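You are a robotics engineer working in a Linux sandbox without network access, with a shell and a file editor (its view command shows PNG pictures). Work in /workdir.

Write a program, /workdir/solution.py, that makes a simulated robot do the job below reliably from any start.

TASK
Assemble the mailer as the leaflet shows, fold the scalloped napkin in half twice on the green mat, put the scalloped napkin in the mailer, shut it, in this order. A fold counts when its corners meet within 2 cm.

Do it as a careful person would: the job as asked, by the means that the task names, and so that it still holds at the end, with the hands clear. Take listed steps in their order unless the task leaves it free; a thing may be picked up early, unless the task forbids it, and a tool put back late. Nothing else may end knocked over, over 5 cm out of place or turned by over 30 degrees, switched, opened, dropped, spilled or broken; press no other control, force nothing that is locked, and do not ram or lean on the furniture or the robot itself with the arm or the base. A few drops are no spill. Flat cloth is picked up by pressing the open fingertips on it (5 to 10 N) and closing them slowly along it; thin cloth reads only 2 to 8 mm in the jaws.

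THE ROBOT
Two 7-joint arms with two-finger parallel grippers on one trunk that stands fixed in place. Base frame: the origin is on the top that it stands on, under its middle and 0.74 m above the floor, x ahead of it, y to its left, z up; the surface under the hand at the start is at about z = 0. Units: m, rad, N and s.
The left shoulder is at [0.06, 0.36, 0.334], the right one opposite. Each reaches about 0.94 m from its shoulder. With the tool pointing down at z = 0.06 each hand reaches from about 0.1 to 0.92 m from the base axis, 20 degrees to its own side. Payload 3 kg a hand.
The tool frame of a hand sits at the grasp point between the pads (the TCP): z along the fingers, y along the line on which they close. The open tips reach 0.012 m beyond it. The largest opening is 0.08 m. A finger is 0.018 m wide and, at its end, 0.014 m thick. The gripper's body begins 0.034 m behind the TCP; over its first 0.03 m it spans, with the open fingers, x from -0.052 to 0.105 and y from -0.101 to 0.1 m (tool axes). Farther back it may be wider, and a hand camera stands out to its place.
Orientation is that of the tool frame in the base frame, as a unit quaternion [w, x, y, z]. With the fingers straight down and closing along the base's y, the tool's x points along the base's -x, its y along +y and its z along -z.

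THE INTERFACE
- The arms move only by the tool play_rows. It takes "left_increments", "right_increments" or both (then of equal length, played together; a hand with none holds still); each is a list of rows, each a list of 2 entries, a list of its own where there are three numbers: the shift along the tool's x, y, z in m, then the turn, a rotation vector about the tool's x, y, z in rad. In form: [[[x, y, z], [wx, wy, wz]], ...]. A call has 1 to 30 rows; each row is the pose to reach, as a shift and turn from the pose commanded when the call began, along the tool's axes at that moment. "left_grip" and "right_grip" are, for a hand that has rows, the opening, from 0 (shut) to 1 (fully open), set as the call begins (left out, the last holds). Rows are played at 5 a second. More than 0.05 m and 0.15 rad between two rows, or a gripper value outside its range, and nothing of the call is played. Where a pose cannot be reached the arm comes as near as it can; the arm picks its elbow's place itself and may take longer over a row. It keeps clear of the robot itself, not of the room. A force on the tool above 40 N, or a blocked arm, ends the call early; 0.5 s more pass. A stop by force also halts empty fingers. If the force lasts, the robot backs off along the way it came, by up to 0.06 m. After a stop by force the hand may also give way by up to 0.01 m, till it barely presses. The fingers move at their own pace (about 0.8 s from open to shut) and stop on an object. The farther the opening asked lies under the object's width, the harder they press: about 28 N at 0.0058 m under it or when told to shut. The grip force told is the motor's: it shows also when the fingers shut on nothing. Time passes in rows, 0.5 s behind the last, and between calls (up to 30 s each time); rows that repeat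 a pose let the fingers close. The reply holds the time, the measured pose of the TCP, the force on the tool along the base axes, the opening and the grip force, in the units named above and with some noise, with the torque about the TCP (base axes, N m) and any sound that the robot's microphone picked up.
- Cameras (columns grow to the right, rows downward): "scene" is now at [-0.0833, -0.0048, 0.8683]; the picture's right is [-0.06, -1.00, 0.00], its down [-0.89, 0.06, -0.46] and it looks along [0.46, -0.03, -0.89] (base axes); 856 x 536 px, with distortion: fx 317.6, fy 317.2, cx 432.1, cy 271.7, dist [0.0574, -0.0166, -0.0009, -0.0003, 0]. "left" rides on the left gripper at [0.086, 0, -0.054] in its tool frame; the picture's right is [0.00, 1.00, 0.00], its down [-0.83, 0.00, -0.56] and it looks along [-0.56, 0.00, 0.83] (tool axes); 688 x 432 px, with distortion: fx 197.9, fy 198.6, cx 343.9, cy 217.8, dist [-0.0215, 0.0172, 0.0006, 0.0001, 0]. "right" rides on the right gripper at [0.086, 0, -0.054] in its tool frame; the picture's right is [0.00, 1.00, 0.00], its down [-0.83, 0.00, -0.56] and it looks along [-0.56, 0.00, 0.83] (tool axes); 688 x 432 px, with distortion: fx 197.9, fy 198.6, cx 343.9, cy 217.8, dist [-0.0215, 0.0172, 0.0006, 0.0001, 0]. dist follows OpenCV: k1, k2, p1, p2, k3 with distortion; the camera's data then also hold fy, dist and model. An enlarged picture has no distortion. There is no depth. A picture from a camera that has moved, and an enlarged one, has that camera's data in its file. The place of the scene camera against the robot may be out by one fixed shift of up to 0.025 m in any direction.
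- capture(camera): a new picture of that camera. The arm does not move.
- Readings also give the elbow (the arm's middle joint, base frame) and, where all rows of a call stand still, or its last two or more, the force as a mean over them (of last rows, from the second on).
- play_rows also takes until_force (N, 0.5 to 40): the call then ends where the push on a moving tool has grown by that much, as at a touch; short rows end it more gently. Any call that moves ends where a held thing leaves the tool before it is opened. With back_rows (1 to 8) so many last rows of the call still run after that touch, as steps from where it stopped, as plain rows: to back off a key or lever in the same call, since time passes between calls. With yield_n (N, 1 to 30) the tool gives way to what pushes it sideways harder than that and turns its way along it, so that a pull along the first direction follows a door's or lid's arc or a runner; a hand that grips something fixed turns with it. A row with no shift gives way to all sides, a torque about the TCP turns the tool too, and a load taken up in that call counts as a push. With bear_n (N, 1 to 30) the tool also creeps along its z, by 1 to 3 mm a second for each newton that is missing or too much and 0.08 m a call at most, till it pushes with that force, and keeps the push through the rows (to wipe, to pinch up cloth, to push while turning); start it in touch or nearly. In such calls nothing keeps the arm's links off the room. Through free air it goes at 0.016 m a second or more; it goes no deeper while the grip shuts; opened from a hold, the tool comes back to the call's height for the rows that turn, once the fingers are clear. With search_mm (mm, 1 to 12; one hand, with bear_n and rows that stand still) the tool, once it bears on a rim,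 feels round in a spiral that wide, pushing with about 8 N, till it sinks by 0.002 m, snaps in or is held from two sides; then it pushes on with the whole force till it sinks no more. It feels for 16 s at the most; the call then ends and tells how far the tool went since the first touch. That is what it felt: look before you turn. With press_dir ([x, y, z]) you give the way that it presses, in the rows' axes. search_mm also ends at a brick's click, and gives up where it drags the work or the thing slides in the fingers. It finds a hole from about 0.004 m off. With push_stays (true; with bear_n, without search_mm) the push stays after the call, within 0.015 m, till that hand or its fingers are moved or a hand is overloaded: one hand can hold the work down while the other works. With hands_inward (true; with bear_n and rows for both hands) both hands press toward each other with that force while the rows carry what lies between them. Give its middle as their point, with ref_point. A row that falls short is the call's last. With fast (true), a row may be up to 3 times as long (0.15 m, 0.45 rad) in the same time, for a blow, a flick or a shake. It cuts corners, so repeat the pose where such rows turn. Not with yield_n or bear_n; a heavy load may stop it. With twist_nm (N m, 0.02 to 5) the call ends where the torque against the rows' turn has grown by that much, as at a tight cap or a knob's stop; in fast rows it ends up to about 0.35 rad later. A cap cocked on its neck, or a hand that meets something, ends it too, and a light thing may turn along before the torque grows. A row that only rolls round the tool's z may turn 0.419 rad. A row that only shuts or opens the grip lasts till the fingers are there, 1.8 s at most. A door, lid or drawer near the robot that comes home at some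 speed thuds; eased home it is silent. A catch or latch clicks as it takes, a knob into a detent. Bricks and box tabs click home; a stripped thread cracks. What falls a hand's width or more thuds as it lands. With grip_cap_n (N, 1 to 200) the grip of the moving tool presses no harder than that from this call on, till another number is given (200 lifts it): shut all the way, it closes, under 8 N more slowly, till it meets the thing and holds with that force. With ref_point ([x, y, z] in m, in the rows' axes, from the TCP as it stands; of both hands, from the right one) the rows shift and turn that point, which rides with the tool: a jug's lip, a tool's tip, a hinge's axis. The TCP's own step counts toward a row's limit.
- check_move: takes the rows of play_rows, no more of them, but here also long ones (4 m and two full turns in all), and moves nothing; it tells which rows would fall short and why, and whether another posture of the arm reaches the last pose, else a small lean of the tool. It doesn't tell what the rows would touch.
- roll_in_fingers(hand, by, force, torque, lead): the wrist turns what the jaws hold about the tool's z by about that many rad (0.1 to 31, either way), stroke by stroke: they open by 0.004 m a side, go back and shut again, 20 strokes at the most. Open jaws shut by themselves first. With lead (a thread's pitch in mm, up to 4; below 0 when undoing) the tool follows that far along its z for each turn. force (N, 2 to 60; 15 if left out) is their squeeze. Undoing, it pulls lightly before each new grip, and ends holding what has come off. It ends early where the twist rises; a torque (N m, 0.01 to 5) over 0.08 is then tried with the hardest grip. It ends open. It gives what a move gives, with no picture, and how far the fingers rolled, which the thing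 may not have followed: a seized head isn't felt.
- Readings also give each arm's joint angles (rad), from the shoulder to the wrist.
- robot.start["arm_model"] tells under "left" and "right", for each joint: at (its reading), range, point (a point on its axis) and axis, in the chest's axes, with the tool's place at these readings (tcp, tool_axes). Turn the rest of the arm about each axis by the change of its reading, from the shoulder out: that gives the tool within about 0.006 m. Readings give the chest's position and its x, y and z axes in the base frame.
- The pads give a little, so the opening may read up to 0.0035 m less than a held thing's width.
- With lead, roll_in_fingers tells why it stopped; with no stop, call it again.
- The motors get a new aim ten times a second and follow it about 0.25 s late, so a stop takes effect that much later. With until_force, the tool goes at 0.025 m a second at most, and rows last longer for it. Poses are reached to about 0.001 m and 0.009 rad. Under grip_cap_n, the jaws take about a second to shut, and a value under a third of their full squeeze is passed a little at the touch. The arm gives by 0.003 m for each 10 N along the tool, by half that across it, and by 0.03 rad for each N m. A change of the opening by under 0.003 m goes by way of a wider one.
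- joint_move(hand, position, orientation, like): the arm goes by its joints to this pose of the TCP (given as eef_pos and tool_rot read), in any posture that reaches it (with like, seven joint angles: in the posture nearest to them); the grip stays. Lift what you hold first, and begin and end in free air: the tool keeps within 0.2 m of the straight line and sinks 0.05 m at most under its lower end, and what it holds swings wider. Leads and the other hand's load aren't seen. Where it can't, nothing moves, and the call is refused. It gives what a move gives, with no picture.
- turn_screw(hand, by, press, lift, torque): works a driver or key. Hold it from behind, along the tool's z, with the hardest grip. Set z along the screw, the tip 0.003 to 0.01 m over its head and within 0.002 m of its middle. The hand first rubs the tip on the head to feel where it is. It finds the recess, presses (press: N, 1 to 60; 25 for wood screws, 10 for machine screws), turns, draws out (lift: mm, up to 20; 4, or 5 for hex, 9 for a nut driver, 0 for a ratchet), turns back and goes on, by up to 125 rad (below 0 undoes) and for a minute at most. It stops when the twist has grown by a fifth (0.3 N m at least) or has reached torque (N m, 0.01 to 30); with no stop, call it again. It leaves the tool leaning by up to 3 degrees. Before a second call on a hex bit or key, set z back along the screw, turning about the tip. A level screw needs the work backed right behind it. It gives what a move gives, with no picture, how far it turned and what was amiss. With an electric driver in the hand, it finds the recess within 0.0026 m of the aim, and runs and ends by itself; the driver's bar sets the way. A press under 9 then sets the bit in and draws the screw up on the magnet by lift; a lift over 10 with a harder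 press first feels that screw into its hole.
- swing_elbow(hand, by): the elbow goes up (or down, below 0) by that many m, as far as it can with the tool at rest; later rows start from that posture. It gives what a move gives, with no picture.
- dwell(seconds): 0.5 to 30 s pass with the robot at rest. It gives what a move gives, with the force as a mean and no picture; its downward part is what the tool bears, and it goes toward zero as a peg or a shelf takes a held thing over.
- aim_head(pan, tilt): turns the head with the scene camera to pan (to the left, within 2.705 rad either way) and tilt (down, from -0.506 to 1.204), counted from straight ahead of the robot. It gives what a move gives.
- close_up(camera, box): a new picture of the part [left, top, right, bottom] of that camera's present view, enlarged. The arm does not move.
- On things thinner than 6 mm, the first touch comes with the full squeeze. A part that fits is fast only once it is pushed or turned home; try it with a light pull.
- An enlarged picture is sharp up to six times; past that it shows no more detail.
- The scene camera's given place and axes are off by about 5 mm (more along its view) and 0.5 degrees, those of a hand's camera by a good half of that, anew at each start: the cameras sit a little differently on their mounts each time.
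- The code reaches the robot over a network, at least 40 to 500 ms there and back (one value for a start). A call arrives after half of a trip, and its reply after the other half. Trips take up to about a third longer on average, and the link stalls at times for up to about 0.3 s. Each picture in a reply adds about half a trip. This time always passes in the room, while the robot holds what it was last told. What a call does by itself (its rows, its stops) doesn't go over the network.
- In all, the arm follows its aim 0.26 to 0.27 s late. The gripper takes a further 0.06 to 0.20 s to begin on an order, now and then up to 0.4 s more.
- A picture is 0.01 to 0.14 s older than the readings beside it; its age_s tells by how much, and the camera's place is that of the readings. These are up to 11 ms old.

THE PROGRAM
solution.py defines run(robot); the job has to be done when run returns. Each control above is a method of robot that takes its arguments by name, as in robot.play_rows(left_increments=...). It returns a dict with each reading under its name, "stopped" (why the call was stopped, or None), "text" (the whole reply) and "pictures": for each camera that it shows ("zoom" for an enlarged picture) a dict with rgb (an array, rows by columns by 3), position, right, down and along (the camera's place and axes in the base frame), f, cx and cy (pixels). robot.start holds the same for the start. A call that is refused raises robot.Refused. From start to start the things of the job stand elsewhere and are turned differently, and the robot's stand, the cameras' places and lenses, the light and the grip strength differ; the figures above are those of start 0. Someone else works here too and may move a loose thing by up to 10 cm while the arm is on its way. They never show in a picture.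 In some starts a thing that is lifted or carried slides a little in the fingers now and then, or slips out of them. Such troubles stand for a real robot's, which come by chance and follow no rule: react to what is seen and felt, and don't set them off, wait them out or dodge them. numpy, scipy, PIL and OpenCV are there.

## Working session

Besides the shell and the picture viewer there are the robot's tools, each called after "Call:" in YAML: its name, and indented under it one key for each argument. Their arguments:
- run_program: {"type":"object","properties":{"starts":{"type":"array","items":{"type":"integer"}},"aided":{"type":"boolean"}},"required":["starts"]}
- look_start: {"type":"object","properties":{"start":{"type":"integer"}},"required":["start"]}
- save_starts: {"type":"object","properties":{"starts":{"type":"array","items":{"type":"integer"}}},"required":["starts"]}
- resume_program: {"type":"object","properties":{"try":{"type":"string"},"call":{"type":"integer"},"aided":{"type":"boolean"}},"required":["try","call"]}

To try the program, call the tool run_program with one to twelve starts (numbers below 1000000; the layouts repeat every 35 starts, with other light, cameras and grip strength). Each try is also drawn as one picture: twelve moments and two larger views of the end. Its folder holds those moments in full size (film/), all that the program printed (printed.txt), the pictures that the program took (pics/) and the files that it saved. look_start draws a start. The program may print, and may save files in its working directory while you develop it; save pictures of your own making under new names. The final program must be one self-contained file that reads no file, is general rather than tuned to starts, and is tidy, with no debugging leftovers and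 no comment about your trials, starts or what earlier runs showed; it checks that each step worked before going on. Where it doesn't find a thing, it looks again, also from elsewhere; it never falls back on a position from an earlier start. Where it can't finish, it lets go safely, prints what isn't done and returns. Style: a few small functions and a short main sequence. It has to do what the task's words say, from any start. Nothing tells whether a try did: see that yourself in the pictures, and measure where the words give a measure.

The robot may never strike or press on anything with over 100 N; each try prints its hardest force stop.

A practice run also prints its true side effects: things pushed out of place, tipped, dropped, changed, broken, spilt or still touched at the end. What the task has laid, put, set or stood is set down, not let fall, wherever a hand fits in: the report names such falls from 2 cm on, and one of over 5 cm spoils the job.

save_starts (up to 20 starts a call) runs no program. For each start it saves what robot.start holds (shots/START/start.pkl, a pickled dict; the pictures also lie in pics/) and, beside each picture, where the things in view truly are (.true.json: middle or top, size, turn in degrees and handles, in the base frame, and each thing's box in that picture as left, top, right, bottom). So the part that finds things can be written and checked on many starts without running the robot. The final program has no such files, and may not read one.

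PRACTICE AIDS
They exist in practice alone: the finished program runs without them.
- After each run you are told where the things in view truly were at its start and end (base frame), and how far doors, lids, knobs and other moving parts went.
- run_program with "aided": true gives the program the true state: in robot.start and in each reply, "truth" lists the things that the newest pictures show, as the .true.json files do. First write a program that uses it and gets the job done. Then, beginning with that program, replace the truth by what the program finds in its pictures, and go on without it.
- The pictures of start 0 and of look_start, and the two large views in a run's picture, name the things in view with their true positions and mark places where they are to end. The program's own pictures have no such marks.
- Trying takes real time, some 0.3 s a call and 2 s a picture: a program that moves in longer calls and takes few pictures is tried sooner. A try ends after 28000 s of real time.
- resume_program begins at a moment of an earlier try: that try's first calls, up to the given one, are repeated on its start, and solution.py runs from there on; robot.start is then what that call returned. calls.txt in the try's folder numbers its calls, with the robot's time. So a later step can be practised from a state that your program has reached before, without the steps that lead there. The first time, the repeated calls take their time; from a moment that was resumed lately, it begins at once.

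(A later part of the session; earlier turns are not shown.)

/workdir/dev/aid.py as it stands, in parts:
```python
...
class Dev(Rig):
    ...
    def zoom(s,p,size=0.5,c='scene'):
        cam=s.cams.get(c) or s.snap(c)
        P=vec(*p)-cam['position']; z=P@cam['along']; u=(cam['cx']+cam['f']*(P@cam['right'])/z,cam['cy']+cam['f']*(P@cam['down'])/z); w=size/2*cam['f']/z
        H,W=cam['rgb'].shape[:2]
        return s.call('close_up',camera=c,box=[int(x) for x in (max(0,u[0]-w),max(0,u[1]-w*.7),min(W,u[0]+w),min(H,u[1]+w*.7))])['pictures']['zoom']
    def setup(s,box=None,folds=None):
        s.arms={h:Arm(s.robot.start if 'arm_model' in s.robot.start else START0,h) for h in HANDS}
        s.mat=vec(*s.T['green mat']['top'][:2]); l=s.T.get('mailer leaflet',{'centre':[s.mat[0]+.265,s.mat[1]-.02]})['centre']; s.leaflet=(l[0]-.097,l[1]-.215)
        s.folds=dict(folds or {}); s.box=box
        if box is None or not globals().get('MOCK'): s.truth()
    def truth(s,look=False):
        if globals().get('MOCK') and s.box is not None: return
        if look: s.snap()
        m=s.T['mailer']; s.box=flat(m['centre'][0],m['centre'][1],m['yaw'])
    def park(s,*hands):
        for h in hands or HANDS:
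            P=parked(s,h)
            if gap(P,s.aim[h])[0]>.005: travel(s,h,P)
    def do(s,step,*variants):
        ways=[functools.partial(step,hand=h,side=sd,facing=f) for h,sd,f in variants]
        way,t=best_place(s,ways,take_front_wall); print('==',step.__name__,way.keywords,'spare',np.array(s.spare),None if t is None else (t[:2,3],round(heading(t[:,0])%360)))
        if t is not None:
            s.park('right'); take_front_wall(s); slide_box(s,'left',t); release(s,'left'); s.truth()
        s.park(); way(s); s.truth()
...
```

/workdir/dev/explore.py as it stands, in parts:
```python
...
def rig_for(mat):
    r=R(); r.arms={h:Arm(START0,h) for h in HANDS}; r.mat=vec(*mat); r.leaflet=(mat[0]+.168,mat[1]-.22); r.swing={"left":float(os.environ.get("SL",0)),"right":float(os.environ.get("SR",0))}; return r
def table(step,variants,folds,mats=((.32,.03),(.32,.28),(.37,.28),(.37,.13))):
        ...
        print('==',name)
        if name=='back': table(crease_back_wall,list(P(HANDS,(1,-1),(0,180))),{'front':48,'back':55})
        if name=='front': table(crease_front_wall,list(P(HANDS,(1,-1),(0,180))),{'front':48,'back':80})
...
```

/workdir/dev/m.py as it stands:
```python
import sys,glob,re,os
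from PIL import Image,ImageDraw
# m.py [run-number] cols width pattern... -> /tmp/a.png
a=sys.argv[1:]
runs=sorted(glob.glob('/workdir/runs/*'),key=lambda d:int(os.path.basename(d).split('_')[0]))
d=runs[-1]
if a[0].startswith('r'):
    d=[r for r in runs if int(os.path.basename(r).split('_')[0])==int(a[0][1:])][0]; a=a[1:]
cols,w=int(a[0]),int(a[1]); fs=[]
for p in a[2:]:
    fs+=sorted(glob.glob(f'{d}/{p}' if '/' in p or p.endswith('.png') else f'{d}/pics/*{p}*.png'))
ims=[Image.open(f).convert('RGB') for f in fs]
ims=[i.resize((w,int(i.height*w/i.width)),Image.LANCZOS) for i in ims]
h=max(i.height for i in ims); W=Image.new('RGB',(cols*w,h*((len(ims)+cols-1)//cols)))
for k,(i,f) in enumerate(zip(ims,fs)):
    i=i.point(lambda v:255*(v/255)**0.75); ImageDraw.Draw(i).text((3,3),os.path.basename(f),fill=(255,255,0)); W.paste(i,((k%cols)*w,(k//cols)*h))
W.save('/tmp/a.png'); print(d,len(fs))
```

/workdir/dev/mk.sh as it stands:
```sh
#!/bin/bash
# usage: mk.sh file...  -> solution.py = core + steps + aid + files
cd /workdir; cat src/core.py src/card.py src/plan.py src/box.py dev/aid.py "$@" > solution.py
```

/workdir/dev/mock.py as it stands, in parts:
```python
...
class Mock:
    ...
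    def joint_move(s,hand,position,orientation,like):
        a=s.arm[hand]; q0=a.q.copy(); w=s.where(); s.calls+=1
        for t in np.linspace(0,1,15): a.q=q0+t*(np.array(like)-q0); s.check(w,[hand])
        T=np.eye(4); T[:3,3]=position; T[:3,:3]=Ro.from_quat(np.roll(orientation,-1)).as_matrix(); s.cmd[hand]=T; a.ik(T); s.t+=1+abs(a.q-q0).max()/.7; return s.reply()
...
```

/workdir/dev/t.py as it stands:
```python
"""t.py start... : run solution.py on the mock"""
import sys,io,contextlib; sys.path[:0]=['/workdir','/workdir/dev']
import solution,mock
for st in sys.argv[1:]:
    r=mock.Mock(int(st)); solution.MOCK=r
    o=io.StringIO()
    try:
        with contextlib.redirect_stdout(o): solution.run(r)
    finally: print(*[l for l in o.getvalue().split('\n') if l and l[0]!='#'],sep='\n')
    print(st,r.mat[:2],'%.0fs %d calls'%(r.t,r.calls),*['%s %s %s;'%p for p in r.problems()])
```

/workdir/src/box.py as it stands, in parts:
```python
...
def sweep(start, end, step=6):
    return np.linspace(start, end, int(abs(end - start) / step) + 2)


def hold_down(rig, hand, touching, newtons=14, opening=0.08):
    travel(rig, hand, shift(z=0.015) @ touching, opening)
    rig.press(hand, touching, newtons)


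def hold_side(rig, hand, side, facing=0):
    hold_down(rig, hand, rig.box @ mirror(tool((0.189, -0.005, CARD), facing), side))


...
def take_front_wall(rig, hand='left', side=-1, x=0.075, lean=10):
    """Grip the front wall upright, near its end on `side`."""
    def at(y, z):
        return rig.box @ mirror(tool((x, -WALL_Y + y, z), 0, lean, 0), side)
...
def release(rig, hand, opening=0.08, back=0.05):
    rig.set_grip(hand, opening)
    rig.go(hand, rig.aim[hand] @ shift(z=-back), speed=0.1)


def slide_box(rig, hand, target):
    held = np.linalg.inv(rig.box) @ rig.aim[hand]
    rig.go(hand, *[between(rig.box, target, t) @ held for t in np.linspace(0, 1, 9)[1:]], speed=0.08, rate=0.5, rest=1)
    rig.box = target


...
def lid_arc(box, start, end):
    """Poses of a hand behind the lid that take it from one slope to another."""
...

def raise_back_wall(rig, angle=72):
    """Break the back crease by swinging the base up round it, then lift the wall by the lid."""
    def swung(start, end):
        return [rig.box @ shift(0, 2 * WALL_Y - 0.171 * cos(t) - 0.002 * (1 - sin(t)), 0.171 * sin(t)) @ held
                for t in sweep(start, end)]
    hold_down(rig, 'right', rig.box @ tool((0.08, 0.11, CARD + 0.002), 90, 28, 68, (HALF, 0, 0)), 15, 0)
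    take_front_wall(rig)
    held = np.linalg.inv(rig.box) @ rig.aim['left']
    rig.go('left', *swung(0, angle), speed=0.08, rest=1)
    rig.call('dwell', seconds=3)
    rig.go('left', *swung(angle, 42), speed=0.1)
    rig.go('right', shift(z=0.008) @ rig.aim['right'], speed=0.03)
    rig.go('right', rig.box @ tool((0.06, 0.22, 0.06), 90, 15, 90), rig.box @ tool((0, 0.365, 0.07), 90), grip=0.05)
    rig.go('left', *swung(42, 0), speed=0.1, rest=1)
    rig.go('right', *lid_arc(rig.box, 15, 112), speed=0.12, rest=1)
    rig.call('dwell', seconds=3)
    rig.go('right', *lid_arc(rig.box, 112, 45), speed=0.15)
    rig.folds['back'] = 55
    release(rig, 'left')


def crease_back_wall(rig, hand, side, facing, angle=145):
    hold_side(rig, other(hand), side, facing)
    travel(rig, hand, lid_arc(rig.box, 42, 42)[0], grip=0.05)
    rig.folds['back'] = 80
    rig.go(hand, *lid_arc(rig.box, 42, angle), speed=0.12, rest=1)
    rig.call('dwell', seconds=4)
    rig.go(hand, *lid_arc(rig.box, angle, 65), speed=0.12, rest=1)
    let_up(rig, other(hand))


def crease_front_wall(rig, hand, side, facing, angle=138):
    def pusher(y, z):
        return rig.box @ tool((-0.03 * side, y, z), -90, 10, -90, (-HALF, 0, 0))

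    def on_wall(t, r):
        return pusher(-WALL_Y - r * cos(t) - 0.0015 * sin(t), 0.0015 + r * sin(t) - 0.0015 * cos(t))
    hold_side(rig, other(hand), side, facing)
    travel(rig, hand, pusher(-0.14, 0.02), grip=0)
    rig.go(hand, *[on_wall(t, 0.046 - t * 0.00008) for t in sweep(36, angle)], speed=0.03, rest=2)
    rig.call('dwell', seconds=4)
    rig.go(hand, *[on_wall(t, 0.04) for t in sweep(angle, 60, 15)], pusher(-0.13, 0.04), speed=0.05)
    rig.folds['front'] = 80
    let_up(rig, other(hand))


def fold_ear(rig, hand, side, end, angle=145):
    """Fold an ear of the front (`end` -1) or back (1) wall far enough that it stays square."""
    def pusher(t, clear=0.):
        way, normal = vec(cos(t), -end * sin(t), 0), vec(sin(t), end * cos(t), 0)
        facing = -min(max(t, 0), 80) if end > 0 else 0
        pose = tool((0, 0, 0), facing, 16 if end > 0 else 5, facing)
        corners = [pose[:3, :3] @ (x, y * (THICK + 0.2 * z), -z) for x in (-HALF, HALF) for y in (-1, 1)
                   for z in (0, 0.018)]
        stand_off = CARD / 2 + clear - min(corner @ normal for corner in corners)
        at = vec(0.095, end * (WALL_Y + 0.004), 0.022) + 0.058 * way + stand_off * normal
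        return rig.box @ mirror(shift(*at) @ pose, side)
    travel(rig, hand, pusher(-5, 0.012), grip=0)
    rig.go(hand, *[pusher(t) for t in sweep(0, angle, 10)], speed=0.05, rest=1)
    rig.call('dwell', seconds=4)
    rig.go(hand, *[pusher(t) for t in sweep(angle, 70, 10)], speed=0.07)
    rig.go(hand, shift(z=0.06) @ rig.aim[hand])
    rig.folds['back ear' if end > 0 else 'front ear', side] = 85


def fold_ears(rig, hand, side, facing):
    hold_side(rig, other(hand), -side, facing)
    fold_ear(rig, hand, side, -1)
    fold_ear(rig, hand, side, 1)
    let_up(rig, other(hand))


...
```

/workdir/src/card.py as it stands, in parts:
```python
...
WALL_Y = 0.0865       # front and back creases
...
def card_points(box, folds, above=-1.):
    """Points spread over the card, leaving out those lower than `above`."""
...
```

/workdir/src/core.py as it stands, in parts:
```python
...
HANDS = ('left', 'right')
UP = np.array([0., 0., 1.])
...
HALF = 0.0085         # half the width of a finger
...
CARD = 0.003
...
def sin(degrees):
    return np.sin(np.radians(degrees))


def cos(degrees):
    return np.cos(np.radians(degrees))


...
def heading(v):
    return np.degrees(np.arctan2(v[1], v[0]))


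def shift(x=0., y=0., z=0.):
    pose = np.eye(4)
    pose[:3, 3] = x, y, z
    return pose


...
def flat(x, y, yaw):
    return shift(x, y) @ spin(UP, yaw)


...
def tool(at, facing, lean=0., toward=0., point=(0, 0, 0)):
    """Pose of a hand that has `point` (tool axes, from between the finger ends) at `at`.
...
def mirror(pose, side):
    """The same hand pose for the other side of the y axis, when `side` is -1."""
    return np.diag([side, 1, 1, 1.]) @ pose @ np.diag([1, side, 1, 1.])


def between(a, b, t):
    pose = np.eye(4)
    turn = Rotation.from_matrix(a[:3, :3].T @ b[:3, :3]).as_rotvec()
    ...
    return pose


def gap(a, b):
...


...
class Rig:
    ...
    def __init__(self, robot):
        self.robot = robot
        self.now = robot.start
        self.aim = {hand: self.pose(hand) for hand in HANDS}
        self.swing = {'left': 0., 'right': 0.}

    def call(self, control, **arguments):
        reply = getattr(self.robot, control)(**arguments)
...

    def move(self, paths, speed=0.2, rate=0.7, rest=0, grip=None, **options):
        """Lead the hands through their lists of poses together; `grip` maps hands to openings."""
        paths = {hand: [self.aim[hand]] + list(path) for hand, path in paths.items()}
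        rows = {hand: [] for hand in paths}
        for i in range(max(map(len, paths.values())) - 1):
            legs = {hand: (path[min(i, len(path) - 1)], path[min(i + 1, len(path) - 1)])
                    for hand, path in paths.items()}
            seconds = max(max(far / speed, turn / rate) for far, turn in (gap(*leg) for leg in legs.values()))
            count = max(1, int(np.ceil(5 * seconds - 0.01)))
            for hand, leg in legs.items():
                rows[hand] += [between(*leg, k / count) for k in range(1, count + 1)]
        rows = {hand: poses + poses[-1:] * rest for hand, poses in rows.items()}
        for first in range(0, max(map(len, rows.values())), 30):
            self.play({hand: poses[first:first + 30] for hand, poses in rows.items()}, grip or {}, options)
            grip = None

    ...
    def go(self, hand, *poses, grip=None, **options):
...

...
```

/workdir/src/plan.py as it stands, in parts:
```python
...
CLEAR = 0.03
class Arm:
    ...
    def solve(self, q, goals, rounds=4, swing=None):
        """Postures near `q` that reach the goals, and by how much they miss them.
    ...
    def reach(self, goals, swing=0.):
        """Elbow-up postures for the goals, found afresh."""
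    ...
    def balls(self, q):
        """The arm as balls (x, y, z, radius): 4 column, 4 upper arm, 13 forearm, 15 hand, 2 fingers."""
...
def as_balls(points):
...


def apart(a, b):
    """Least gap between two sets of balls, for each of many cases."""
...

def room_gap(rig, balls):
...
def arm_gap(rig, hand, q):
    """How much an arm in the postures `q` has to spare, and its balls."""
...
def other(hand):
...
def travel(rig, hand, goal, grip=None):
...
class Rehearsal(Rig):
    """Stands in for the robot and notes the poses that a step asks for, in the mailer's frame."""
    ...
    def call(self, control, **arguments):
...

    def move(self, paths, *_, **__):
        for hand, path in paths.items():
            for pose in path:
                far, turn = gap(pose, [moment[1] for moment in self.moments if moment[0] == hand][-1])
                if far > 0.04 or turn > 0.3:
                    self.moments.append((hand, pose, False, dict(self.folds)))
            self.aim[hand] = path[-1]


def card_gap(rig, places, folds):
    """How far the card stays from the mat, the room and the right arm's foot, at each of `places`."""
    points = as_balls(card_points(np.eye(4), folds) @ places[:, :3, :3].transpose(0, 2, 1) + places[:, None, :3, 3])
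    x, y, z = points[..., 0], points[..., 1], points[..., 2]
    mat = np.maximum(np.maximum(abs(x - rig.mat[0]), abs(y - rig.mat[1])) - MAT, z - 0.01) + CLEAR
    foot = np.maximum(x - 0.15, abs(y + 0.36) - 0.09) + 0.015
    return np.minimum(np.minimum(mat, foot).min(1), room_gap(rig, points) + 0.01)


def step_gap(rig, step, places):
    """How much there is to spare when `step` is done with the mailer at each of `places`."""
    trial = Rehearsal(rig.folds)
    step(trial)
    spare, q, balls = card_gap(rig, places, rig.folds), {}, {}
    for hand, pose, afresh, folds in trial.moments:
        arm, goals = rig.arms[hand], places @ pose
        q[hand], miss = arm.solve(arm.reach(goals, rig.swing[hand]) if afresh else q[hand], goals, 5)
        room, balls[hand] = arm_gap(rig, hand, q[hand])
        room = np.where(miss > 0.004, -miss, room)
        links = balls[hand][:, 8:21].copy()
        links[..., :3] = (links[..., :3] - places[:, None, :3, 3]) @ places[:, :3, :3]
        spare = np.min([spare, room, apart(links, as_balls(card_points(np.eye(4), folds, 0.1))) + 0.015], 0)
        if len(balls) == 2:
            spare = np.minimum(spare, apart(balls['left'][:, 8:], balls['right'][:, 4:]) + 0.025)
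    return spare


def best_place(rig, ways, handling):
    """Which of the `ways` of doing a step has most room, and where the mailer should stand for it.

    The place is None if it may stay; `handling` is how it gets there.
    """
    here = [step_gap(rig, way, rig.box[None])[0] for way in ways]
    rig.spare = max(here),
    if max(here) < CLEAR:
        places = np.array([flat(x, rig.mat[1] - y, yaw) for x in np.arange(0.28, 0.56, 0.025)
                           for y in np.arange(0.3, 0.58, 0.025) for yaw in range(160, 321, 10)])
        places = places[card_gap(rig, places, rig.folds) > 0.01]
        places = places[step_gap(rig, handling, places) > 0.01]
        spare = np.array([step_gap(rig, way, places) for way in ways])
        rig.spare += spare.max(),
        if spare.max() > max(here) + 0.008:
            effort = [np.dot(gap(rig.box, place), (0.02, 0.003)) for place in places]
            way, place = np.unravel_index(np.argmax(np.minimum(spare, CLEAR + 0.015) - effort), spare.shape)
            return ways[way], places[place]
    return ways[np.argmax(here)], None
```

```bash
cd /workdir; cat >> dev/explore.py <<'EOF'
def why(step,v,folds,mat,x,y,yaw):
    rig=rig_for(mat); rig.folds=folds; places=flat(x,mat[1]+y,yaw)[None]
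    trial=Rehearsal(folds); step(trial,*v); q={}; balls={}; W={'card':card_gap(rig,places,folds)[0]}
    def log(k,val,i):
        if val<W.get(k,(9,))[0] if k!='card' else 0: W[k]=(val,i)
    for i,(hand,pose,afresh,f) in enumerate(trial.moments):
        arm,goals=rig.arms[hand],places@pose; h=hand[0]
        q[hand],miss=arm.solve(arm.reach(goals,rig.swing[hand]) if afresh else q[hand],goals,5); b=balls[hand]=arm.balls(q[hand])
        if miss[0]>.004: log(h+'miss',-miss[0],i)
        m=np.minimum(q[hand]-arm.low,arm.high-q[hand])[0]; log(h+'j%d'%(m.argmin()+1),.4*m.min()-.01,i)
        log(h+'self',apart(b[:,19:],b[:,:5])[0],i); log(h+'room',room_gap(rig,b[:,8:])[0],i)
        log(h+'lid',apart(b[:,8:21],as_balls(card_points(places[0],f,.1)))[0]+.015,i)
        if len(balls)==2: log('arms',apart(balls['left'][:,8:],balls['right'])[0]+.015,i)
    print(mat,v,(x,y,yaw),'card %.0f'%(1000*W.pop('card')),*['%s %.0f@%d'%(k,1000*w[0],w[1]) for k,w in sorted(W.items(),key=lambda kw:kw[1][0]) if w[0]<.05],'of',len(trial.moments))
EOF
cat > /tmp/w.py <<'EOF'
import sys; sys.path[:0]=['/workdir/dev']; sys.argv=sys.argv[:1]
from explore import *
F={'front':80,'back':80}
for mat in((.32,.03),(.32,.28),(.37,.28)):
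  for x,y,yaw in((.42,-.40,270),(.45,-.40,290),(.45,-.40,250)):
    why(fold_ears,('right',1,180),F,mat,x,y,yaw)
EOF
python3 /tmp/w.py
```

```text
(0.32, 0.03) ('right', 1, 180) (0.42, -0.4, 270) card 20 rlid -2@6 lroom 15@0 rj4 29@1 of 15
(0.32, 0.03) ('right', 1, 180) (0.45, -0.4, 290) card 33 rroom -28@6 rlid -6@6 lroom 48@0 of 15
(0.32, 0.03) ('right', 1, 180) (0.45, -0.4, 250) card 20 lroom -17@0 rlid 10@6 rj4 26@1 of 15
(0.32, 0.28) ('right', 1, 180) (0.42, -0.4, 270) card 20 rj7 -2@5 lroom 15@0 rroom 19@5 rlid 20@10 rj6 40@4 of 15
(0.32, 0.28) ('right', 1, 180) (0.45, -0.4, 290) card 33 rroom -28@6 rlid 17@6 lroom 48@0 of 15
(0.32, 0.28) ('right', 1, 180) (0.45, -0.4, 250) card 20 lroom -17@0 rroom -15@8 rj4 20@1 arms 33@11 rj6 34@9 rlid 37@6 rself 45@1 of 15
(0.37, 0.28) ('right', 1, 180) (0.42, -0.4, 270) card 51 rj7 -2@5 rroom 19@5 rlid 20@10 rj6 40@4 of 15
(0.37, 0.28) ('right', 1, 180) (0.45, -0.4, 290) card 58 rlid 17@6 rroom 22@6 of 15
(0.37, 0.28) ('right', 1, 180) (0.45, -0.4, 250) card 22 rroom -15@8 lroom -9@0 rj4 20@1 arms 33@11 rj6 34@9 rlid 37@6 rself 45@1 of 15
```

```bash
cd /workdir; python3 - <<'EOF'
s=open('src/box.py').read()
s=s.replace("def fold_ear(rig, hand, side, end, angle=145):","def fold_ear(rig, hand, side, end, angle=135):")
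s=s.replace("facing = -min(max(t, 0), 80) if end > 0 else 0","facing = -min(max(0.7 * t, 0), 70) if end > 0 else 0")
s=s.replace("tool((0, 0, 0), facing, 16 if end > 0 else 5, facing)","tool((0, 0, 0), facing, 12 if end > 0 else 0, facing)")
open('src/box.py','w').write(s)
s=open('src/plan.py').read()
s=s.replace("as_balls(card_points(np.eye(4), folds, 0.1))) + 0.015]","as_balls(card_points(np.eye(4), folds, 0.1))) + 0.025]")
open('src/plan.py','w').write(s)
EOF
cat > dev/f2.py <<'EOF'
def run(robot):
    r=Dev(robot); r.setup(flat(.378,-.187,219),{'front':48})
    raise_back_wall(r); r.truth()
    r.do(crease_back_wall,('right',-1,0),('right',-1,180))
    r.do(crease_front_wall,('right',-1,0),('right',-1,180))
    r.do(fold_ears,('right',1,0),('right',1,180))
    r.do(fold_ears,('left',-1,0),('left',-1,180))
    r.park(); r.zoom(r.box[:3,3]+UP*0.05,0.6)
EOF
dev/mk.sh dev/f2.py; time python3 dev/t.py 12
```

```text
== crease_back_wall {'hand': 'right', 'side': -1, 'facing': 180} spare [0.022  0.0498] (array([ 0.38, -0.27]), 230)
== crease_front_wall {'hand': 'right', 'side': -1, 'facing': 180} spare [-0.049   0.0679] (array([ 0.505, -0.295]), 240)
== fold_ears {'hand': 'right', 'side': 1, 'facing': 180} spare [-0.0068  0.0282] (array([ 0.555, -0.295]), 250)
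     route spare right 0.011 [ 0.622  -0.4818  0.0341]
== fold_ears {'hand': 'left', 'side': -1, 'facing': 0} spare [-0.0538  0.0683] (array([ 0.43 , -0.295]), 260)
     route spare left 0.010 [ 0.5814 -0.1667  0.0341]
12 [0.37 0.18] 350s 141 calls travel:9 arms bulge/body 0.014; travel:9 l leaflet 0.018; travel:10 l joint4 0.048; crease_back_wall:4 arms bulge/body 0.017; crease_back_wall:6 arms bulge/body 0.017; fold_ear:12 arms bulge/bulge 0.01; fold_ear:14 arms bulge/bulge 0.01;
real	0m23.816s
user	0m23.224s
sys	0m0.767s
```

Call:
resume_program:
  try: "035_start12"
  call: 35
  aided: true

```text
start 12: the program crashed; ended at 188 s after 44 calls; force stops 1, the hardest at 40 N; side effects: post box lid is still touched; post box left dust is still touched; post box left inner is still touched; post box flap is still touched; picture: runs/036_start12/film.png
truly, at the start (base frame, m): mailer middle [0.408, -0.252, 0.002], turned 174.0 degrees; scalloped napkin middle [0.366, 0.179, 0.003], its own corners [[0.237, 0.301, 0.004], [0.243, 0.056, 0.004], [0.49, 0.061, 0.004], [0.484, 0.305, 0.004]], 100% lying open; green mat top [0.37, 0.18, 0.003], turned -90.0 degrees; mailer inside top [0.408, -0.256, 0.003], turned 174.0 degrees; mailer leaflet middle [0.639, 0.206, 0.133], turned -88.0 degrees; mailer left outer wall middle [0.53, -0.265, 0.002], turned to 0.0 degrees (shut 90.0, open 0.0); mailer back wall middle [0.396, -0.362, 0.002], turned to -0.0 degrees (shut 90.0, open 0.0); mailer left wall top middle [0.557, -0.269, 0.002], turned to 0.0 degrees (shut 90.0, open 0.0); mailer front wall middle [0.421, -0.142, 0.002], turned to 0.0 degrees (shut 90.0, open 0.0); mailer left back ear middle [0.529, -0.375, 0.002], turned to 0.0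 degrees (shut 90.0, open 0.0); mailer left inner wall middle [0.584, -0.271, 0.002], turned to 0.0 degrees (shut 90.0, open 0.0); mailer left front ear middle [0.553, -0.158, 0.002], turned to -0.0 degrees (shut 90.0, open 0.0); mailer right outer wall middle [0.287, -0.238, 0.002], turned to 0.0 degrees (shut 90.0, open 0.0); mailer right wall top middle [0.259, -0.235, 0.002], turned to 0.0 degrees (shut 90.0, open 0.0); mailer right back ear middle [0.263, -0.346, 0.002], turned to 0.0 degrees (shut 90.0, open 0.0); mailer right front ear middle [0.287, -0.128, 0.002], turned to -0.0 degrees (shut 90.0, open 0.0)
truly, at the end (base frame, m): mailer middle [0.385, -0.273, 0.002], turned -131.0 degrees; scalloped napkin middle [0.366, 0.179, 0.003], its own corners [[0.237, 0.301, 0.004], [0.243, 0.056, 0.004], [0.49, 0.061, 0.004], [0.484, 0.305, 0.004]], 100% lying open; green mat top [0.37, 0.18, 0.003], turned -90.0 degrees; mailer inside top [0.388, -0.275, 0.003], turned -131.0 degrees; mailer left inner wall middle [0.502, -0.14, 0.002], turned to 0.6 degrees (shut 90.0, open 0.0); mailer lid middle [0.386, -0.273, 0.103], turned to 9.6 degrees (shut 90.0, open 0.0); mailer left wall top middle [0.484, -0.16, 0.002], turned to 0.3 degrees (shut 90.0, open 0.0); mailer left outer wall middle [0.466, -0.18, 0.002], turned to -1.1 degrees (shut 90.0, open 0.0); mailer tuck flap middle [0.331, -0.226, 0.179], turned to -2.9 degrees (shut 90.0, open 0.0); mailer left back ear middle [0.529, -0.22, 0.021], turned to 0.3 degrees (shut 90.0, open 0.0); mailer left lid wing middle [0.452, -0.193, 0.108], turned to -3.0 degrees (shut 90.0, open 0.0); mailer right lid wing middle [0.314, -0.349, 0.106], turned to 0.5 degrees (shut 90.0, open 0.0); mailer left front ear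 middle [0.397, -0.105, 0.02], turned to -0.0 degrees (shut 90.0, open 0.0); mailer back wall middle [0.44, -0.321, 0.022], turned to 124.3 degrees (shut 90.0, open 0.0); mailer front wall middle [0.309, -0.206, 0.02], turned to 50.1 degrees (shut 90.0, open 0.0); mailer right outer wall middle [0.305, -0.365, 0.002], turned to 0.4 degrees (shut 90.0, open 0.0)
truly, parts that move: mailer left outer wall turns from 90 (shut) to 0 (open) degrees: 0 at the start, -1.1 to 0.5 on the way, -1.1 at the end; mailer back wall turns from 90 (shut) to 0 (open) degrees: -0 at the start, -0 to 124.3 on the way, 124.3 at the end; mailer left wall top turns from 90 (shut) to 0 (open) degrees: 0 at the start, 0 to 0.3 on the way, 0.3 at the end; mailer front wall turns from 90 (shut) to 0 (open) degrees: 0 at the start, 0 to 89.2 on the way, 50.1 at the end; mailer left back ear turns from 90 (shut) to 0 (open) degrees: 0 at the start, 0 to 0.3 on the way, 0.3 at the end; mailer left inner wall turns from 90 (shut) to 0 (open) degrees: 0 at the start, 0 to 0.6 on the way, 0.6 at the end; mailer left front ear turns from 90 (shut) to 0 (open) degrees: -0 at the start, -0 to -0 on the way, -0 at the end; mailer right outer wall turns from 90 (shut) to 0 (open) degrees: 0 at the start, 0 to 0.7 on the way, 0.4 at the end
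right', 'side': -1, 'facing': 180} spare [0.01   0.0476] (array([ 0.38, -0.27]), 230)
#23 139s travel:7
#24 143s jm r dq 0.01 
#25 144s travel:10
#26 146s jm l dq 0.06 
#27 147s travel:10 L[0,-1,0] w80
#28 148s take_fron:6
#29 150s take_fron:7 L[0,1,0] w60
#30 152s take_fron:8 M=(390,-198,2,-143,1) L[0,0,0] w30
#31 154s take_fron:9 M=(387,-188,2,-142,0) F=89 L[1,-1,3] w2
#32 156s slide_box:2 M=(382,-268,2,-129,0) B=48 L[1,0,3] w2
#33 159s release:1 M=(387,-272,2,-130,0) F=50 L[0,0,0] w80
#34 161s release:2
#35 164s jm l dq 0.00 
#36 166s travel:10
#37 168s travel:7
#38 172s jm l dq 0.01 
#39 173s travel:10 L[-1,1,0] w80
#40 174s hold_down:2
#41 177s hold_down:2 L[-5,3,14] w80
#42 181s jm r dq 0.04 
#43 183s travel:10 L[-5,3,14] w80 R[-1,0,1] w50
#44 188s crease_ba:4 M=(385,-273,2,-131,0) B=124 lid=10 lw=-3 tk=-3 L[-2,0,2] w80 R[0,-2,1] w50
     !! the left forearm leant on something, up to 11 N | stopped in row 23 (right hand): the force on the tool passed its limit at 40 N (the readings are from after the stop); the commanded pose is now the measured one
Traceback (most recent call last):
  File "solution.py", line 741, in run
    r.do(crease_back_wall,('right',-1,0),('right',-1,180))
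    ~~~~^^^^^^^^^^^^^^^^^^^^^^^^^^^^^^^^^^^^^^^^^^^^^^^^^^
  File "solution.py", line 729, in do
    s.park(); way(s); s.truth()
              ~~~^^^
  File "solution.py", line 601, in crease_back_wall
    rig.go(hand, *lid_arc(rig.box, 42, angle), speed=0.12, rest=1)
    ~~~~~~^^^^^^^^^^^^^^^^^^^^^^^^^^^^^^^^^^^^^^^^^^^^^^^^^^^^^^^^
  File "solution.py", line 157, in go
    self.move({hand: poses}, grip=None if grip is None else {hand: grip}, **options)
    ~~~~~~~~~^^^^^^^^^^^^^^^^^^^^^^^^^^^^^^^^^^^^^^^^^^^^^^^^^^^^^^^^^^^^^^^^^^^^^^^
  File "solution.py", line 129, in move
    self.play({hand: poses[first:first + 30] for hand, poses in rows.items()}, grip or {}, options)
    ~~~~~~~~~^^^^^^^^^^^^^^^^^^^^^^^^^^^^^^^^^^^^^^^^^^^^^^^^^^^^^^^^^^^^^^^^^^^^^^^^^^^^^^^^^^^^^^
  File "solution.py", line 143, in play
    raise Failed('a move was stopped: %s' % stopped)
<run_path>.Failed: a move was stopped: stopped in row 23 (right hand): the force on the tool passed its limit at 40 N (the readings are from after the stop); the commanded pose is now the measured one
```

```bash
cd /workdir; head -30 runs/036_start12/printed.txt | cut -c1-170; ls runs/036_start12/film; python3 dev/m.py 2 760 'film/*11*' 'film/*12*' 'film/end*'
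```

```text
#1 79s jm r dq 0.02 
#2 80s travel:10 M=(378,-187,2,-141,0) F=50 R[0,1,0] w4
#3 81s hold_down:2
#4 84s hold_down:2 R[-3,2,18] w0
#5 85s travel:7 R[-4,1,18] w0
#6 88s jm l dq 0.03 
#7 89s travel:10 L[0,0,0] w80 R[-4,2,17] w0
#8 91s take_fron:6 R[-3,2,17] w0
#9 92s take_fron:7 L[0,1,1] w60 R[-3,1,17] w0
#10 94s take_fron:8 M=(380,-187,3,-141,1) F=60 L[-1,2,1] w30 R[-3,2,17] w0
#11 96s take_fron:9 M=(381,-187,4,-141,2) F=87 B=2 L[0,-5,0] w3 R[-2,2,16] w0
#12 103s raise_bac:8 M=(418,-232,84,-142,71) F=20 B=70 L[-1,-1,-3] w3 R[0,3,16] w0
#13 107s raise_bac:9 L[-2,-1,-4] w3 R[-1,2,16] w0
#14 109s raise_bac:10 M=(395,-205,61,-141,43) F=47 B=42 L[0,-5,-3] w3 R[-1,2,18] w0
#15 110s raise_bac:11 M=(395,-202,61,-141,43)
#16 113s raise_bac:12 R[0,-1,0] w50
#17 116s raise_bac:13 M=(381,-184,4,-141,1) F=88 B=30
#18 122s raise_bac:14 M=(381,-184,3,-141,1) B=106 lid=9 R[1,-1,0] w50
#19 126s raise_bac:15
#20 129s raise_bac:16 M=(381,-184,4,-141,1) B=52 lid=0
#21 132s release:1 M=(384,-189,2,-142,0) F=49 B=50 L[0,0,1] w80
#22 133s release:2
== crease_back_wall {'hand': 'right', 'side': -1, 'facing': 180} spare [0.01   0.0476] (array([ 0.38, -0.27]), 230)
#23 139s travel:7
#24 143s jm r dq 0.01 
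#25 144s travel:10
#26 146s jm l dq 0.06 
#27 147s travel:10 L[0,-1,0] w80
#28 148s take_fron:6
#29 150s take_fron:7 L[0,1,0] w60
00_45s.png
01_57s.png
02_63s.png
03_79s.png
04_91s.png
05_103s.png
06_109s.png
07_126s.png
08_143s.png
09_161s.png
10_172s.png
11_188s.png
/workdir/runs/036_start12 2
```

View /workdir/runs/036_start12/film.png

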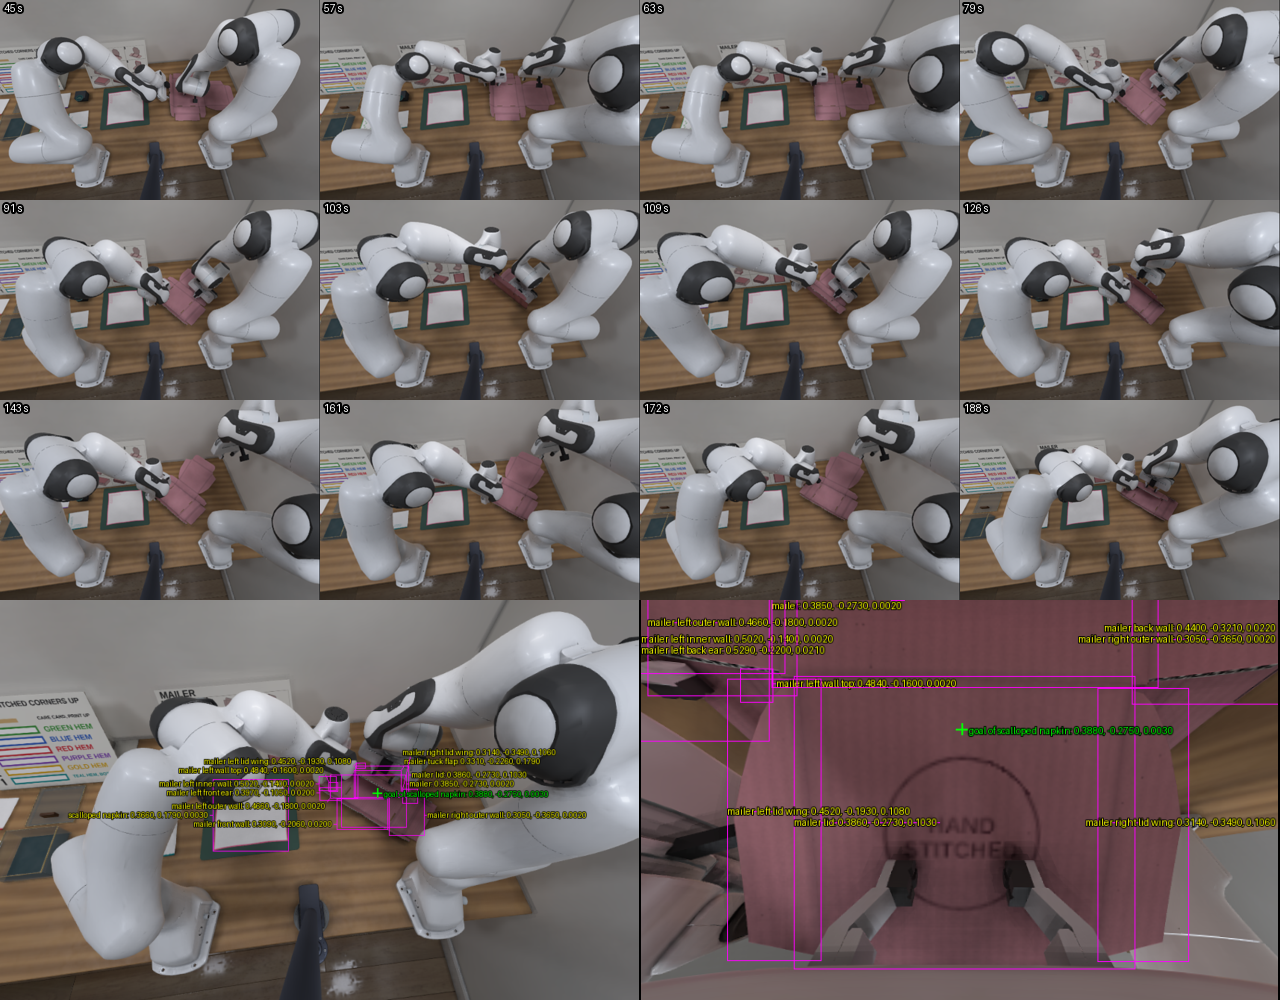

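```bash
cd /workdir
python3 - <<'EOF'
s=open('src/core.py').read()
s=s.replace("""    def move(self, paths, speed=0.2, rate=0.7, rest=0, grip=None, **options):
        \"\"\"Lead the hands through their lists of poses together; `grip` maps hands to openings.\"\"\"
""","""    def move(self, paths, speed=0.2, rate=0.7, rest=0, grip=None, folding=(), **options):
        \"\"\"Lead the hands through their lists of poses together.

        `grip` maps hands to openings, `folding` creases to the angles that the move leaves them at.
        \"\"\"
        self.folds.update(folding)
""")
s=s.replace("        self.swing = {'left': 0., 'right': 0.}\n","        self.swing = {'left': 0., 'right': 0.}\n        self.folds = {}\n")
open('src/core.py','w').write(s)
s=open('src/plan.py').read()
a=s.index("    def move(self, paths, *_"); b=s.index("def card_gap")
s=s[:a]+'''    def move(self, paths, folding=(), **_):
        before = dict(self.folds)
        for hand, path in paths.items():
            for part, pose in enumerate(path, 1):
                for name in folding:
                    self.folds[name] = np.interp(part, (0, len(path)), (before.get(name, 0), folding[name]))
                far, turn = gap(pose, [moment[1] for moment in self.moments if moment[0] == hand][-1])
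                if far > 0.04 or turn > 0.3:
                    self.moments.append((hand, pose, False, dict(self.folds)))
            self.aim[hand] = path[-1]


'''+s[b:]
a=s.index("        links = balls[hand][:, 8:21]"); b=s.index("        if len(balls) == 2")
s=s[:a]+'''        links = np.concatenate([some[:, 8:21] for some in balls.values()], 1)
        links[..., :3] = (links[..., :3] - places[:, None, :3, 3]) @ places[:, :3, :3]
        spare = np.min([spare, room, apart(links, as_balls(card_points(np.eye(4), folds, 0.1))) + 0.02], 0)
'''+s[b:]
open('src/plan.py','w').write(s)
s=open('src/box.py').read()
s=s.replace('''def hold_side(rig, hand, side, facing=0):
    hold_down(rig, hand, rig.box @ mirror(tool((0.189, -0.005, CARD), facing), side))
''','''def hold_side(rig, hand, side, lean=0):
    """Press on a flat side wall; a hand that leans out has its camera outside."""
    touching = tool((0.185, -0.005, CARD), 0 if lean else 180, lean, 0, (HALF, 0, 0))
    hold_down(rig, hand, rig.box @ mirror(touching, side))
''')
s=s.replace("hand, side, facing, angle=145):\n    hold_side(rig, other(hand), side, facing)","hand, side, lean, angle=145):\n    hold_side(rig, other(hand), side, lean)")
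s=s.replace("""    travel(rig, hand, lid_arc(rig.box, 42, 42)[0], grip=0.05)
    rig.folds['back'] = 80
    rig.go(hand, *lid_arc(rig.box, 42, angle), speed=0.12, rest=1)
    rig.call('dwell', seconds=4)
    rig.go(hand, *lid_arc(rig.box, angle, 65), speed=0.12, rest=1)
""","""    start = rig.folds['back'] - 13
    travel(rig, hand, lid_arc(rig.box, start, start)[0], grip=0.05)
    rig.go(hand, *lid_arc(rig.box, start, angle), speed=0.12, rest=1, folding={'back': angle})
    rig.call('dwell', seconds=4)
    rig.go(hand, *lid_arc(rig.box, angle, 65), speed=0.12, rest=1, folding={'back': 78})
""")
s=s.replace("hand, side, facing, angle=138)","hand, side, lean, angle=138)").replace("    hold_side(rig, other(hand), side, facing)\n    travel(rig, hand, pusher(-0.14","    hold_side(rig, other(hand), side, lean)\n    travel(rig, hand, pusher(-0.14")
s=s.replace("def fold_ears(rig, hand, side, facing):\n    hold_side(rig, other(hand), -side, facing)","def fold_ears(rig, hand, side, lean):\n    hold_side(rig, other(hand), -side, lean)")
s=s.replace("*lid_arc(rig.box, 15, 112), speed=0.12, rest=1)","*lid_arc(rig.box, 15, 112), speed=0.12, rest=1, folding={'back': 106})").replace("*lid_arc(rig.box, 112, 45), speed=0.15)\n    rig.folds['back'] = 55\n","*lid_arc(rig.box, 112, 45), speed=0.15, folding={'back': 50})\n")
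open('src/box.py','w').write(s)
s=open('dev/aid.py').read()
s=s.replace("ways=[functools.partial(step,hand=h,side=sd,facing=f) for h,sd,f in variants]","ways=[functools.partial(lambda v,r:step(r,*v),v) for v in variants]").replace("way.keywords","way.args[0]")
open('dev/aid.py','w').write(s)
s=open('dev/explore.py').read()
s=s.replace("list(P(HANDS,(1,-1),(0,180))),{'front':48,'back':55})","list(P(('right',),(1,-1),(0,1,15,25))),{'front':48,'back':50})\n        if name=='back32': table(crease_back_wall,list(P(('right',),(-1,1),(0,1,15,25))),{'front':48,'back':32})\n        if name=='B': table(raise_back_wall,[()],{'front':48})\n        if name=='F': table(raise_front_wall,[()],{})").replace("(0,180)","(0,1,15)")
s=s.replace("log(h+'lid',apart(b[:,8:21],as_balls(card_points(places[0],f,.1)))[0]+.015,i)","[log(k[0]+'lid',apart(c[:,8:21],as_balls(card_points(places[0],f,.1)))[0]+.02,i) for k,c in balls.items()]")
open('dev/explore.py','w').write(s)
EOF
dev/mk.sh dev/f2.py; (python3 dev/explore.py back F > /tmp/o1 &  python3 dev/explore.py back32 B > /tmp/o2; wait); cat /tmp/o1 /tmp/o2 | cut -c1-130
```

```text
== back
(0.32, 0.03)
    ('right', 1, 15) 49 (0.41,-0.35,160) [140, 160, 180]
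    ('right', 1, 25) 45 (0.46,-0.45,140) [140, 160]
    ('right', -1, 1) 31 (0.37,-0.45,220) [220]
(0.32, 0.28)
    ('right', -1, 25) 50 (0.33,-0.40,340) [340]
    ('right', -1, 15) 42 (0.33,-0.45,340) [340]
    ('right', 1, 25) 32 (0.41,-0.35,180) [180]
(0.37, 0.28)
    ('right', -1, 15) 63 (0.28,-0.40,320) [0, 280, 300, 320, 340]
    ('right', -1, 25) 54 (0.33,-0.40,340) [0, 240, 300, 320, 340]
    ('right', -1, 1) 41 (0.28,-0.40,280) [240, 280]
(0.37, 0.13)
    ('right', 1, 25) 41 (0.50,-0.35,160) [160, 180]
    ('right', 1, 15) 41 (0.50,-0.35,160) [160, 180]
    ('right', -1, 15) 34 (0.41,-0.45,220) [220, 340]
== F
(0.32, 0.03)
    () 31 (0.41,-0.45,180) [180, 200]
(0.32, 0.28)
    () 48 (0.37,-0.40,180) [180, 200, 240, 260]
(0.37, 0.28)
    () 58 (0.37,-0.40,180) [160, 180, 200, 240, 260]
(0.37, 0.13)
    () 52 (0.41,-0.40,180) [160, 180, 200, 220]
== back32
(0.32, 0.03)
    ('right', 1, 15) 43 (0.41,-0.35,160) [160]
    ('right', 1, 25) 40 (0.41,-0.35,160) [160]
    ('right', 1, 0) 24 (0.41,-0.35,160) []
(0.32, 0.28)
    ('right', -1, 15) 41 (0.28,-0.35,340) [340]
    ('right', -1, 0) 33 (0.28,-0.35,340) [340]
    ('right', -1, 1) 27 (0.28,-0.30,340) []
(0.37, 0.28)
    ('right', -1, 25) 54 (0.33,-0.40,340) [220, 240, 300, 340]
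    ('right', -1, 15) 43 (0.33,-0.40,340) [300, 340]
    ('right', -1, 0) 34 (0.33,-0.55,300) [240, 300, 340]
(0.37, 0.13)
    ('right', 1, 25) 41 (0.50,-0.35,160) [160]
    ('right', 1, 15) 41 (0.50,-0.35,160) [160]
    ('right', -1, 25) 30 (0.33,-0.30,340) [340]
== B
(0.32, 0.03)
    () 8 (0.28,-0.50,240) []
(0.32, 0.28)
    () 44 (0.33,-0.40,220) [220]
(0.37, 0.28)
    () 48 (0.37,-0.40,220) [220]
(0.37, 0.13)
    () 31 (0.37,-0.35,220) [220]
```

```bash
cd /workdir; python3 - <<'EOF'
s=open('src/box.py').read()
a=s.index("def raise_back_wall"); b=s.index("def crease_back_wall")
s=s[:a]+'''def raise_back_wall(rig, x=0.07, lean=12, angle=58):
    """Break the back crease by swinging the base up round it."""
    def swung(start, end):
        return [rig.box @ shift(0, 2 * WALL_Y - 0.171 * cos(t) - 0.002 * (1 - sin(t)), 0.171 * sin(t)) @ held
                for t in sweep(start, end)]
    hold_down(rig, 'right', rig.box @ tool((x, 0.11, CARD), 90, lean, 90, (HALF, 0, 0)), 15, 0)
    take_front_wall(rig)
    held = np.linalg.inv(rig.box) @ rig.aim['left']
    rig.go('left', *swung(0, angle), speed=0.08, rest=1)
    rig.call('dwell', seconds=3)
    rig.go('left', *swung(angle, 34), speed=0.1)
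    rig.go('right', shift(z=0.008) @ rig.aim['right'], speed=0.03)
    rig.go('right', rig.box @ shift(0.03, 0.03, 0.12) @ np.linalg.inv(rig.box) @ rig.aim['right'])
    rig.go('left', *swung(34, 0), speed=0.1, rest=1, folding={'back': 26})
    release(rig, 'left')


'''+s[b:]
s=s.replace("start = rig.folds['back'] - 13","start = rig.folds['back'] - 11")
open('src/box.py','w').write(s)
s=open('src/plan.py').read()
a=s.index('def best_place')
s=s[:a]+'''def slide_gap(rig, handling, path):
    """How much there is to spare while the mailer is taken through the places `path`."""
    places = np.array([between(a, b, t) for a, b in zip([rig.box] + path, path) for t in np.linspace(0, 1, 8)])
    trial = Rehearsal(rig.folds)
    handling(trial)
    spare = card_gap(rig, places, rig.folds)
    spare = [np.maximum(spare, spare - min(spare[0] - 0.025, 0)).min() + 0.005]
    for hand, held in trial.aim.items():
        arm = rig.arms[hand]
        q = arm.reach((rig.box @ held)[None], rig.swing[hand])
        for place in places:
            q, miss = arm.solve(q, (place @ held)[None], 6)
            room, balls = arm_gap(rig, hand, q)
            spare += [-miss[0] if miss[0] > 0.004 else room[0] + 0.01,
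                      apart(balls[0, 8:21], as_balls(card_points(place, rig.folds, 0.1))) + 0.03]
    return min(spare)


def best_place(rig, ways, handlings):
    """Which of the `ways` of doing a step has most room, and where the mailer should stand for it.

    Returns the way, the one of `handlings` that takes the mailer there (None if it may stay) and its path.
    """
    here = [step_gap(rig, way, rig.box[None])[0] for way in ways]
    rig.spare = max(here),
    if max(here) < CLEAR:
        places = np.array([flat(x, rig.mat[1] - y, yaw) for x in np.arange(0.28, 0.56, 0.03)
                           for y in np.arange(0.29, 0.58, 0.03) for yaw in range(130, 351, 10)])
        places = places[card_gap(rig, places, rig.folds) > 0.015]
        held = np.array([step_gap(rig, handling, places) for handling in handlings]) + 0.01
        places, held = places[held.max(0) > 0.015], held[:, held.max(0) > 0.015]
        spare = np.minimum([step_gap(rig, way, places) for way in ways], CLEAR + 0.015)
        worth = spare - [np.dot(gap(rig.box, place), (0.02, 0.004)) for place in places]
        for i in np.argsort(-worth.max(0))[:25]:
            if spare[:, i].max() < max(here) + 0.006:
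                continue
            middle = between(rig.box, places[i], 0.5)
            for path in [[]] + [[shift(x, y) @ middle] for x, y in ((0, -.06), (.06, -.06), (-.06, -.06), (0, -.12))]:
                for handling in np.array(handlings)[held[:, i] > 0.015]:
                    if slide_gap(rig, handling, path + [places[i]]) > 0.022:
                        rig.spare += spare[:, i].max(),
                        return ways[spare[:, i].argmax()], handling, path + [places[i]]
    return ways[np.argmax(here)], None, []
'''
open('src/plan.py','w').write(s)
s=open('dev/aid.py').read()
a=s.index("        way,t=best_place"); b=s.index("        s.park(); way(s)")
s=s[:a]+'''        hs=[functools.partial(take_front_wall,hand=h,side=sd) for h,sd in(('left',-1),('left',1),('right',1),('right',-1))]
        way,h,path=best_place(s,ways,hs); print('==',step.__name__,way.args[0],'spare',np.array(s.spare),h and h.keywords,[(np.round(t[:2,3],2).tolist(),round(heading(t[:,0])%360)) for t in path])
        if h is not None:
            hand=h.keywords['hand']; s.park(other(hand)); h(s)
            for t in path: slide_box(s,hand,t)
            release(s,hand); s.truth()
'''+s[b:]
open('dev/aid.py','w').write(s)
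EOF
cat > dev/f2.py <<'EOF'
def run(robot):
    r=Dev(robot); r.setup(flat(.378,-.187,219),{'front':48})
    r.do(raise_back_wall,(0.07,12),(0.07,22))
    r.do(crease_back_wall,('right',-1,15),('right',-1,25),('right',1,15),('right',-1,1))
    r.do(crease_front_wall,('right',-1,0),('left',1,0),('right',1,0))
    r.do(fold_ears,('right',1,0),('left',1,0),('left',1,1))
    r.do(fold_ears,('left',-1,0),('left',-1,1))
    r.park(); r.zoom(r.box[:3,3]+UP*0.05,0.6)
EOF
dev/mk.sh dev/f2.py; time python3 dev/t.py 12
```

```text
== raise_back_wall (0.07, 12) spare [0.0381] None []
== crease_back_wall ('right', 1, 15) spare [-0.0032  0.045 ] {'hand': 'left', 'side': 1} [([0.46, -0.14], 170)]
== crease_front_wall ('right', 1, 0) spare [-0.017  0.045] {'hand': 'left', 'side': 1} [([0.37, -0.23], 130)]
== fold_ears ('left', 1, 0) spare [0.0314] None []
     route spare left 0.007 [ 0.1747 -0.1946  0.0341]
== fold_ears ('left', -1, 1) spare [-0.0949  0.0444] {'hand': 'left', 'side': -1} [([0.42, -0.29], 195), ([0.34, -0.23], 260)]
     route spare right 0.007 [ 0.3044 -0.4032  0.0305]
     route spare left 0.011 [ 0.4914 -0.1017  0.0341]
     route spare right 0.002 [ 0.42   -0.42    0.3524]
12 [0.37 0.18] 338s 137 calls travel:9 arms bulge/elbow 0.001; travel:10 l joint4 0.048; travel:10 l pole 0.018; travel:10 arms body/base 0.015; travel:9 r pole -0.028; travel:10 r joint4 0.022; travel:10 r pole -0.024; take_front_wall:6 l pole -0.004; take_front_wall:7 l pole -0.009; take_front_wall:8 l pole -0.009; take_front_wall:9 l pole -0.01; raise_back_wall:8 arms body/bulge 0.018; raise_back_wall:10 arms body/bulge 0.018; travel:7 r reach -0.036; travel:7 r joint4 0.02; travel:7 r pole -0.038; slide_box:2 l pole -0.008; let_up:1 arms bulge/elbow 0.014; fold_ear:12 arms wrist/bulge -0.023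; fold_ear:14 arms wrist/bulge -0.023; fold_ear:15 arms bulge/elbow 0.005; let_up:2 r reach -0.013; let_up:2 r joint4 0.02;
real	0m33.583s
user	0m31.535s
sys	0m1.577s
```

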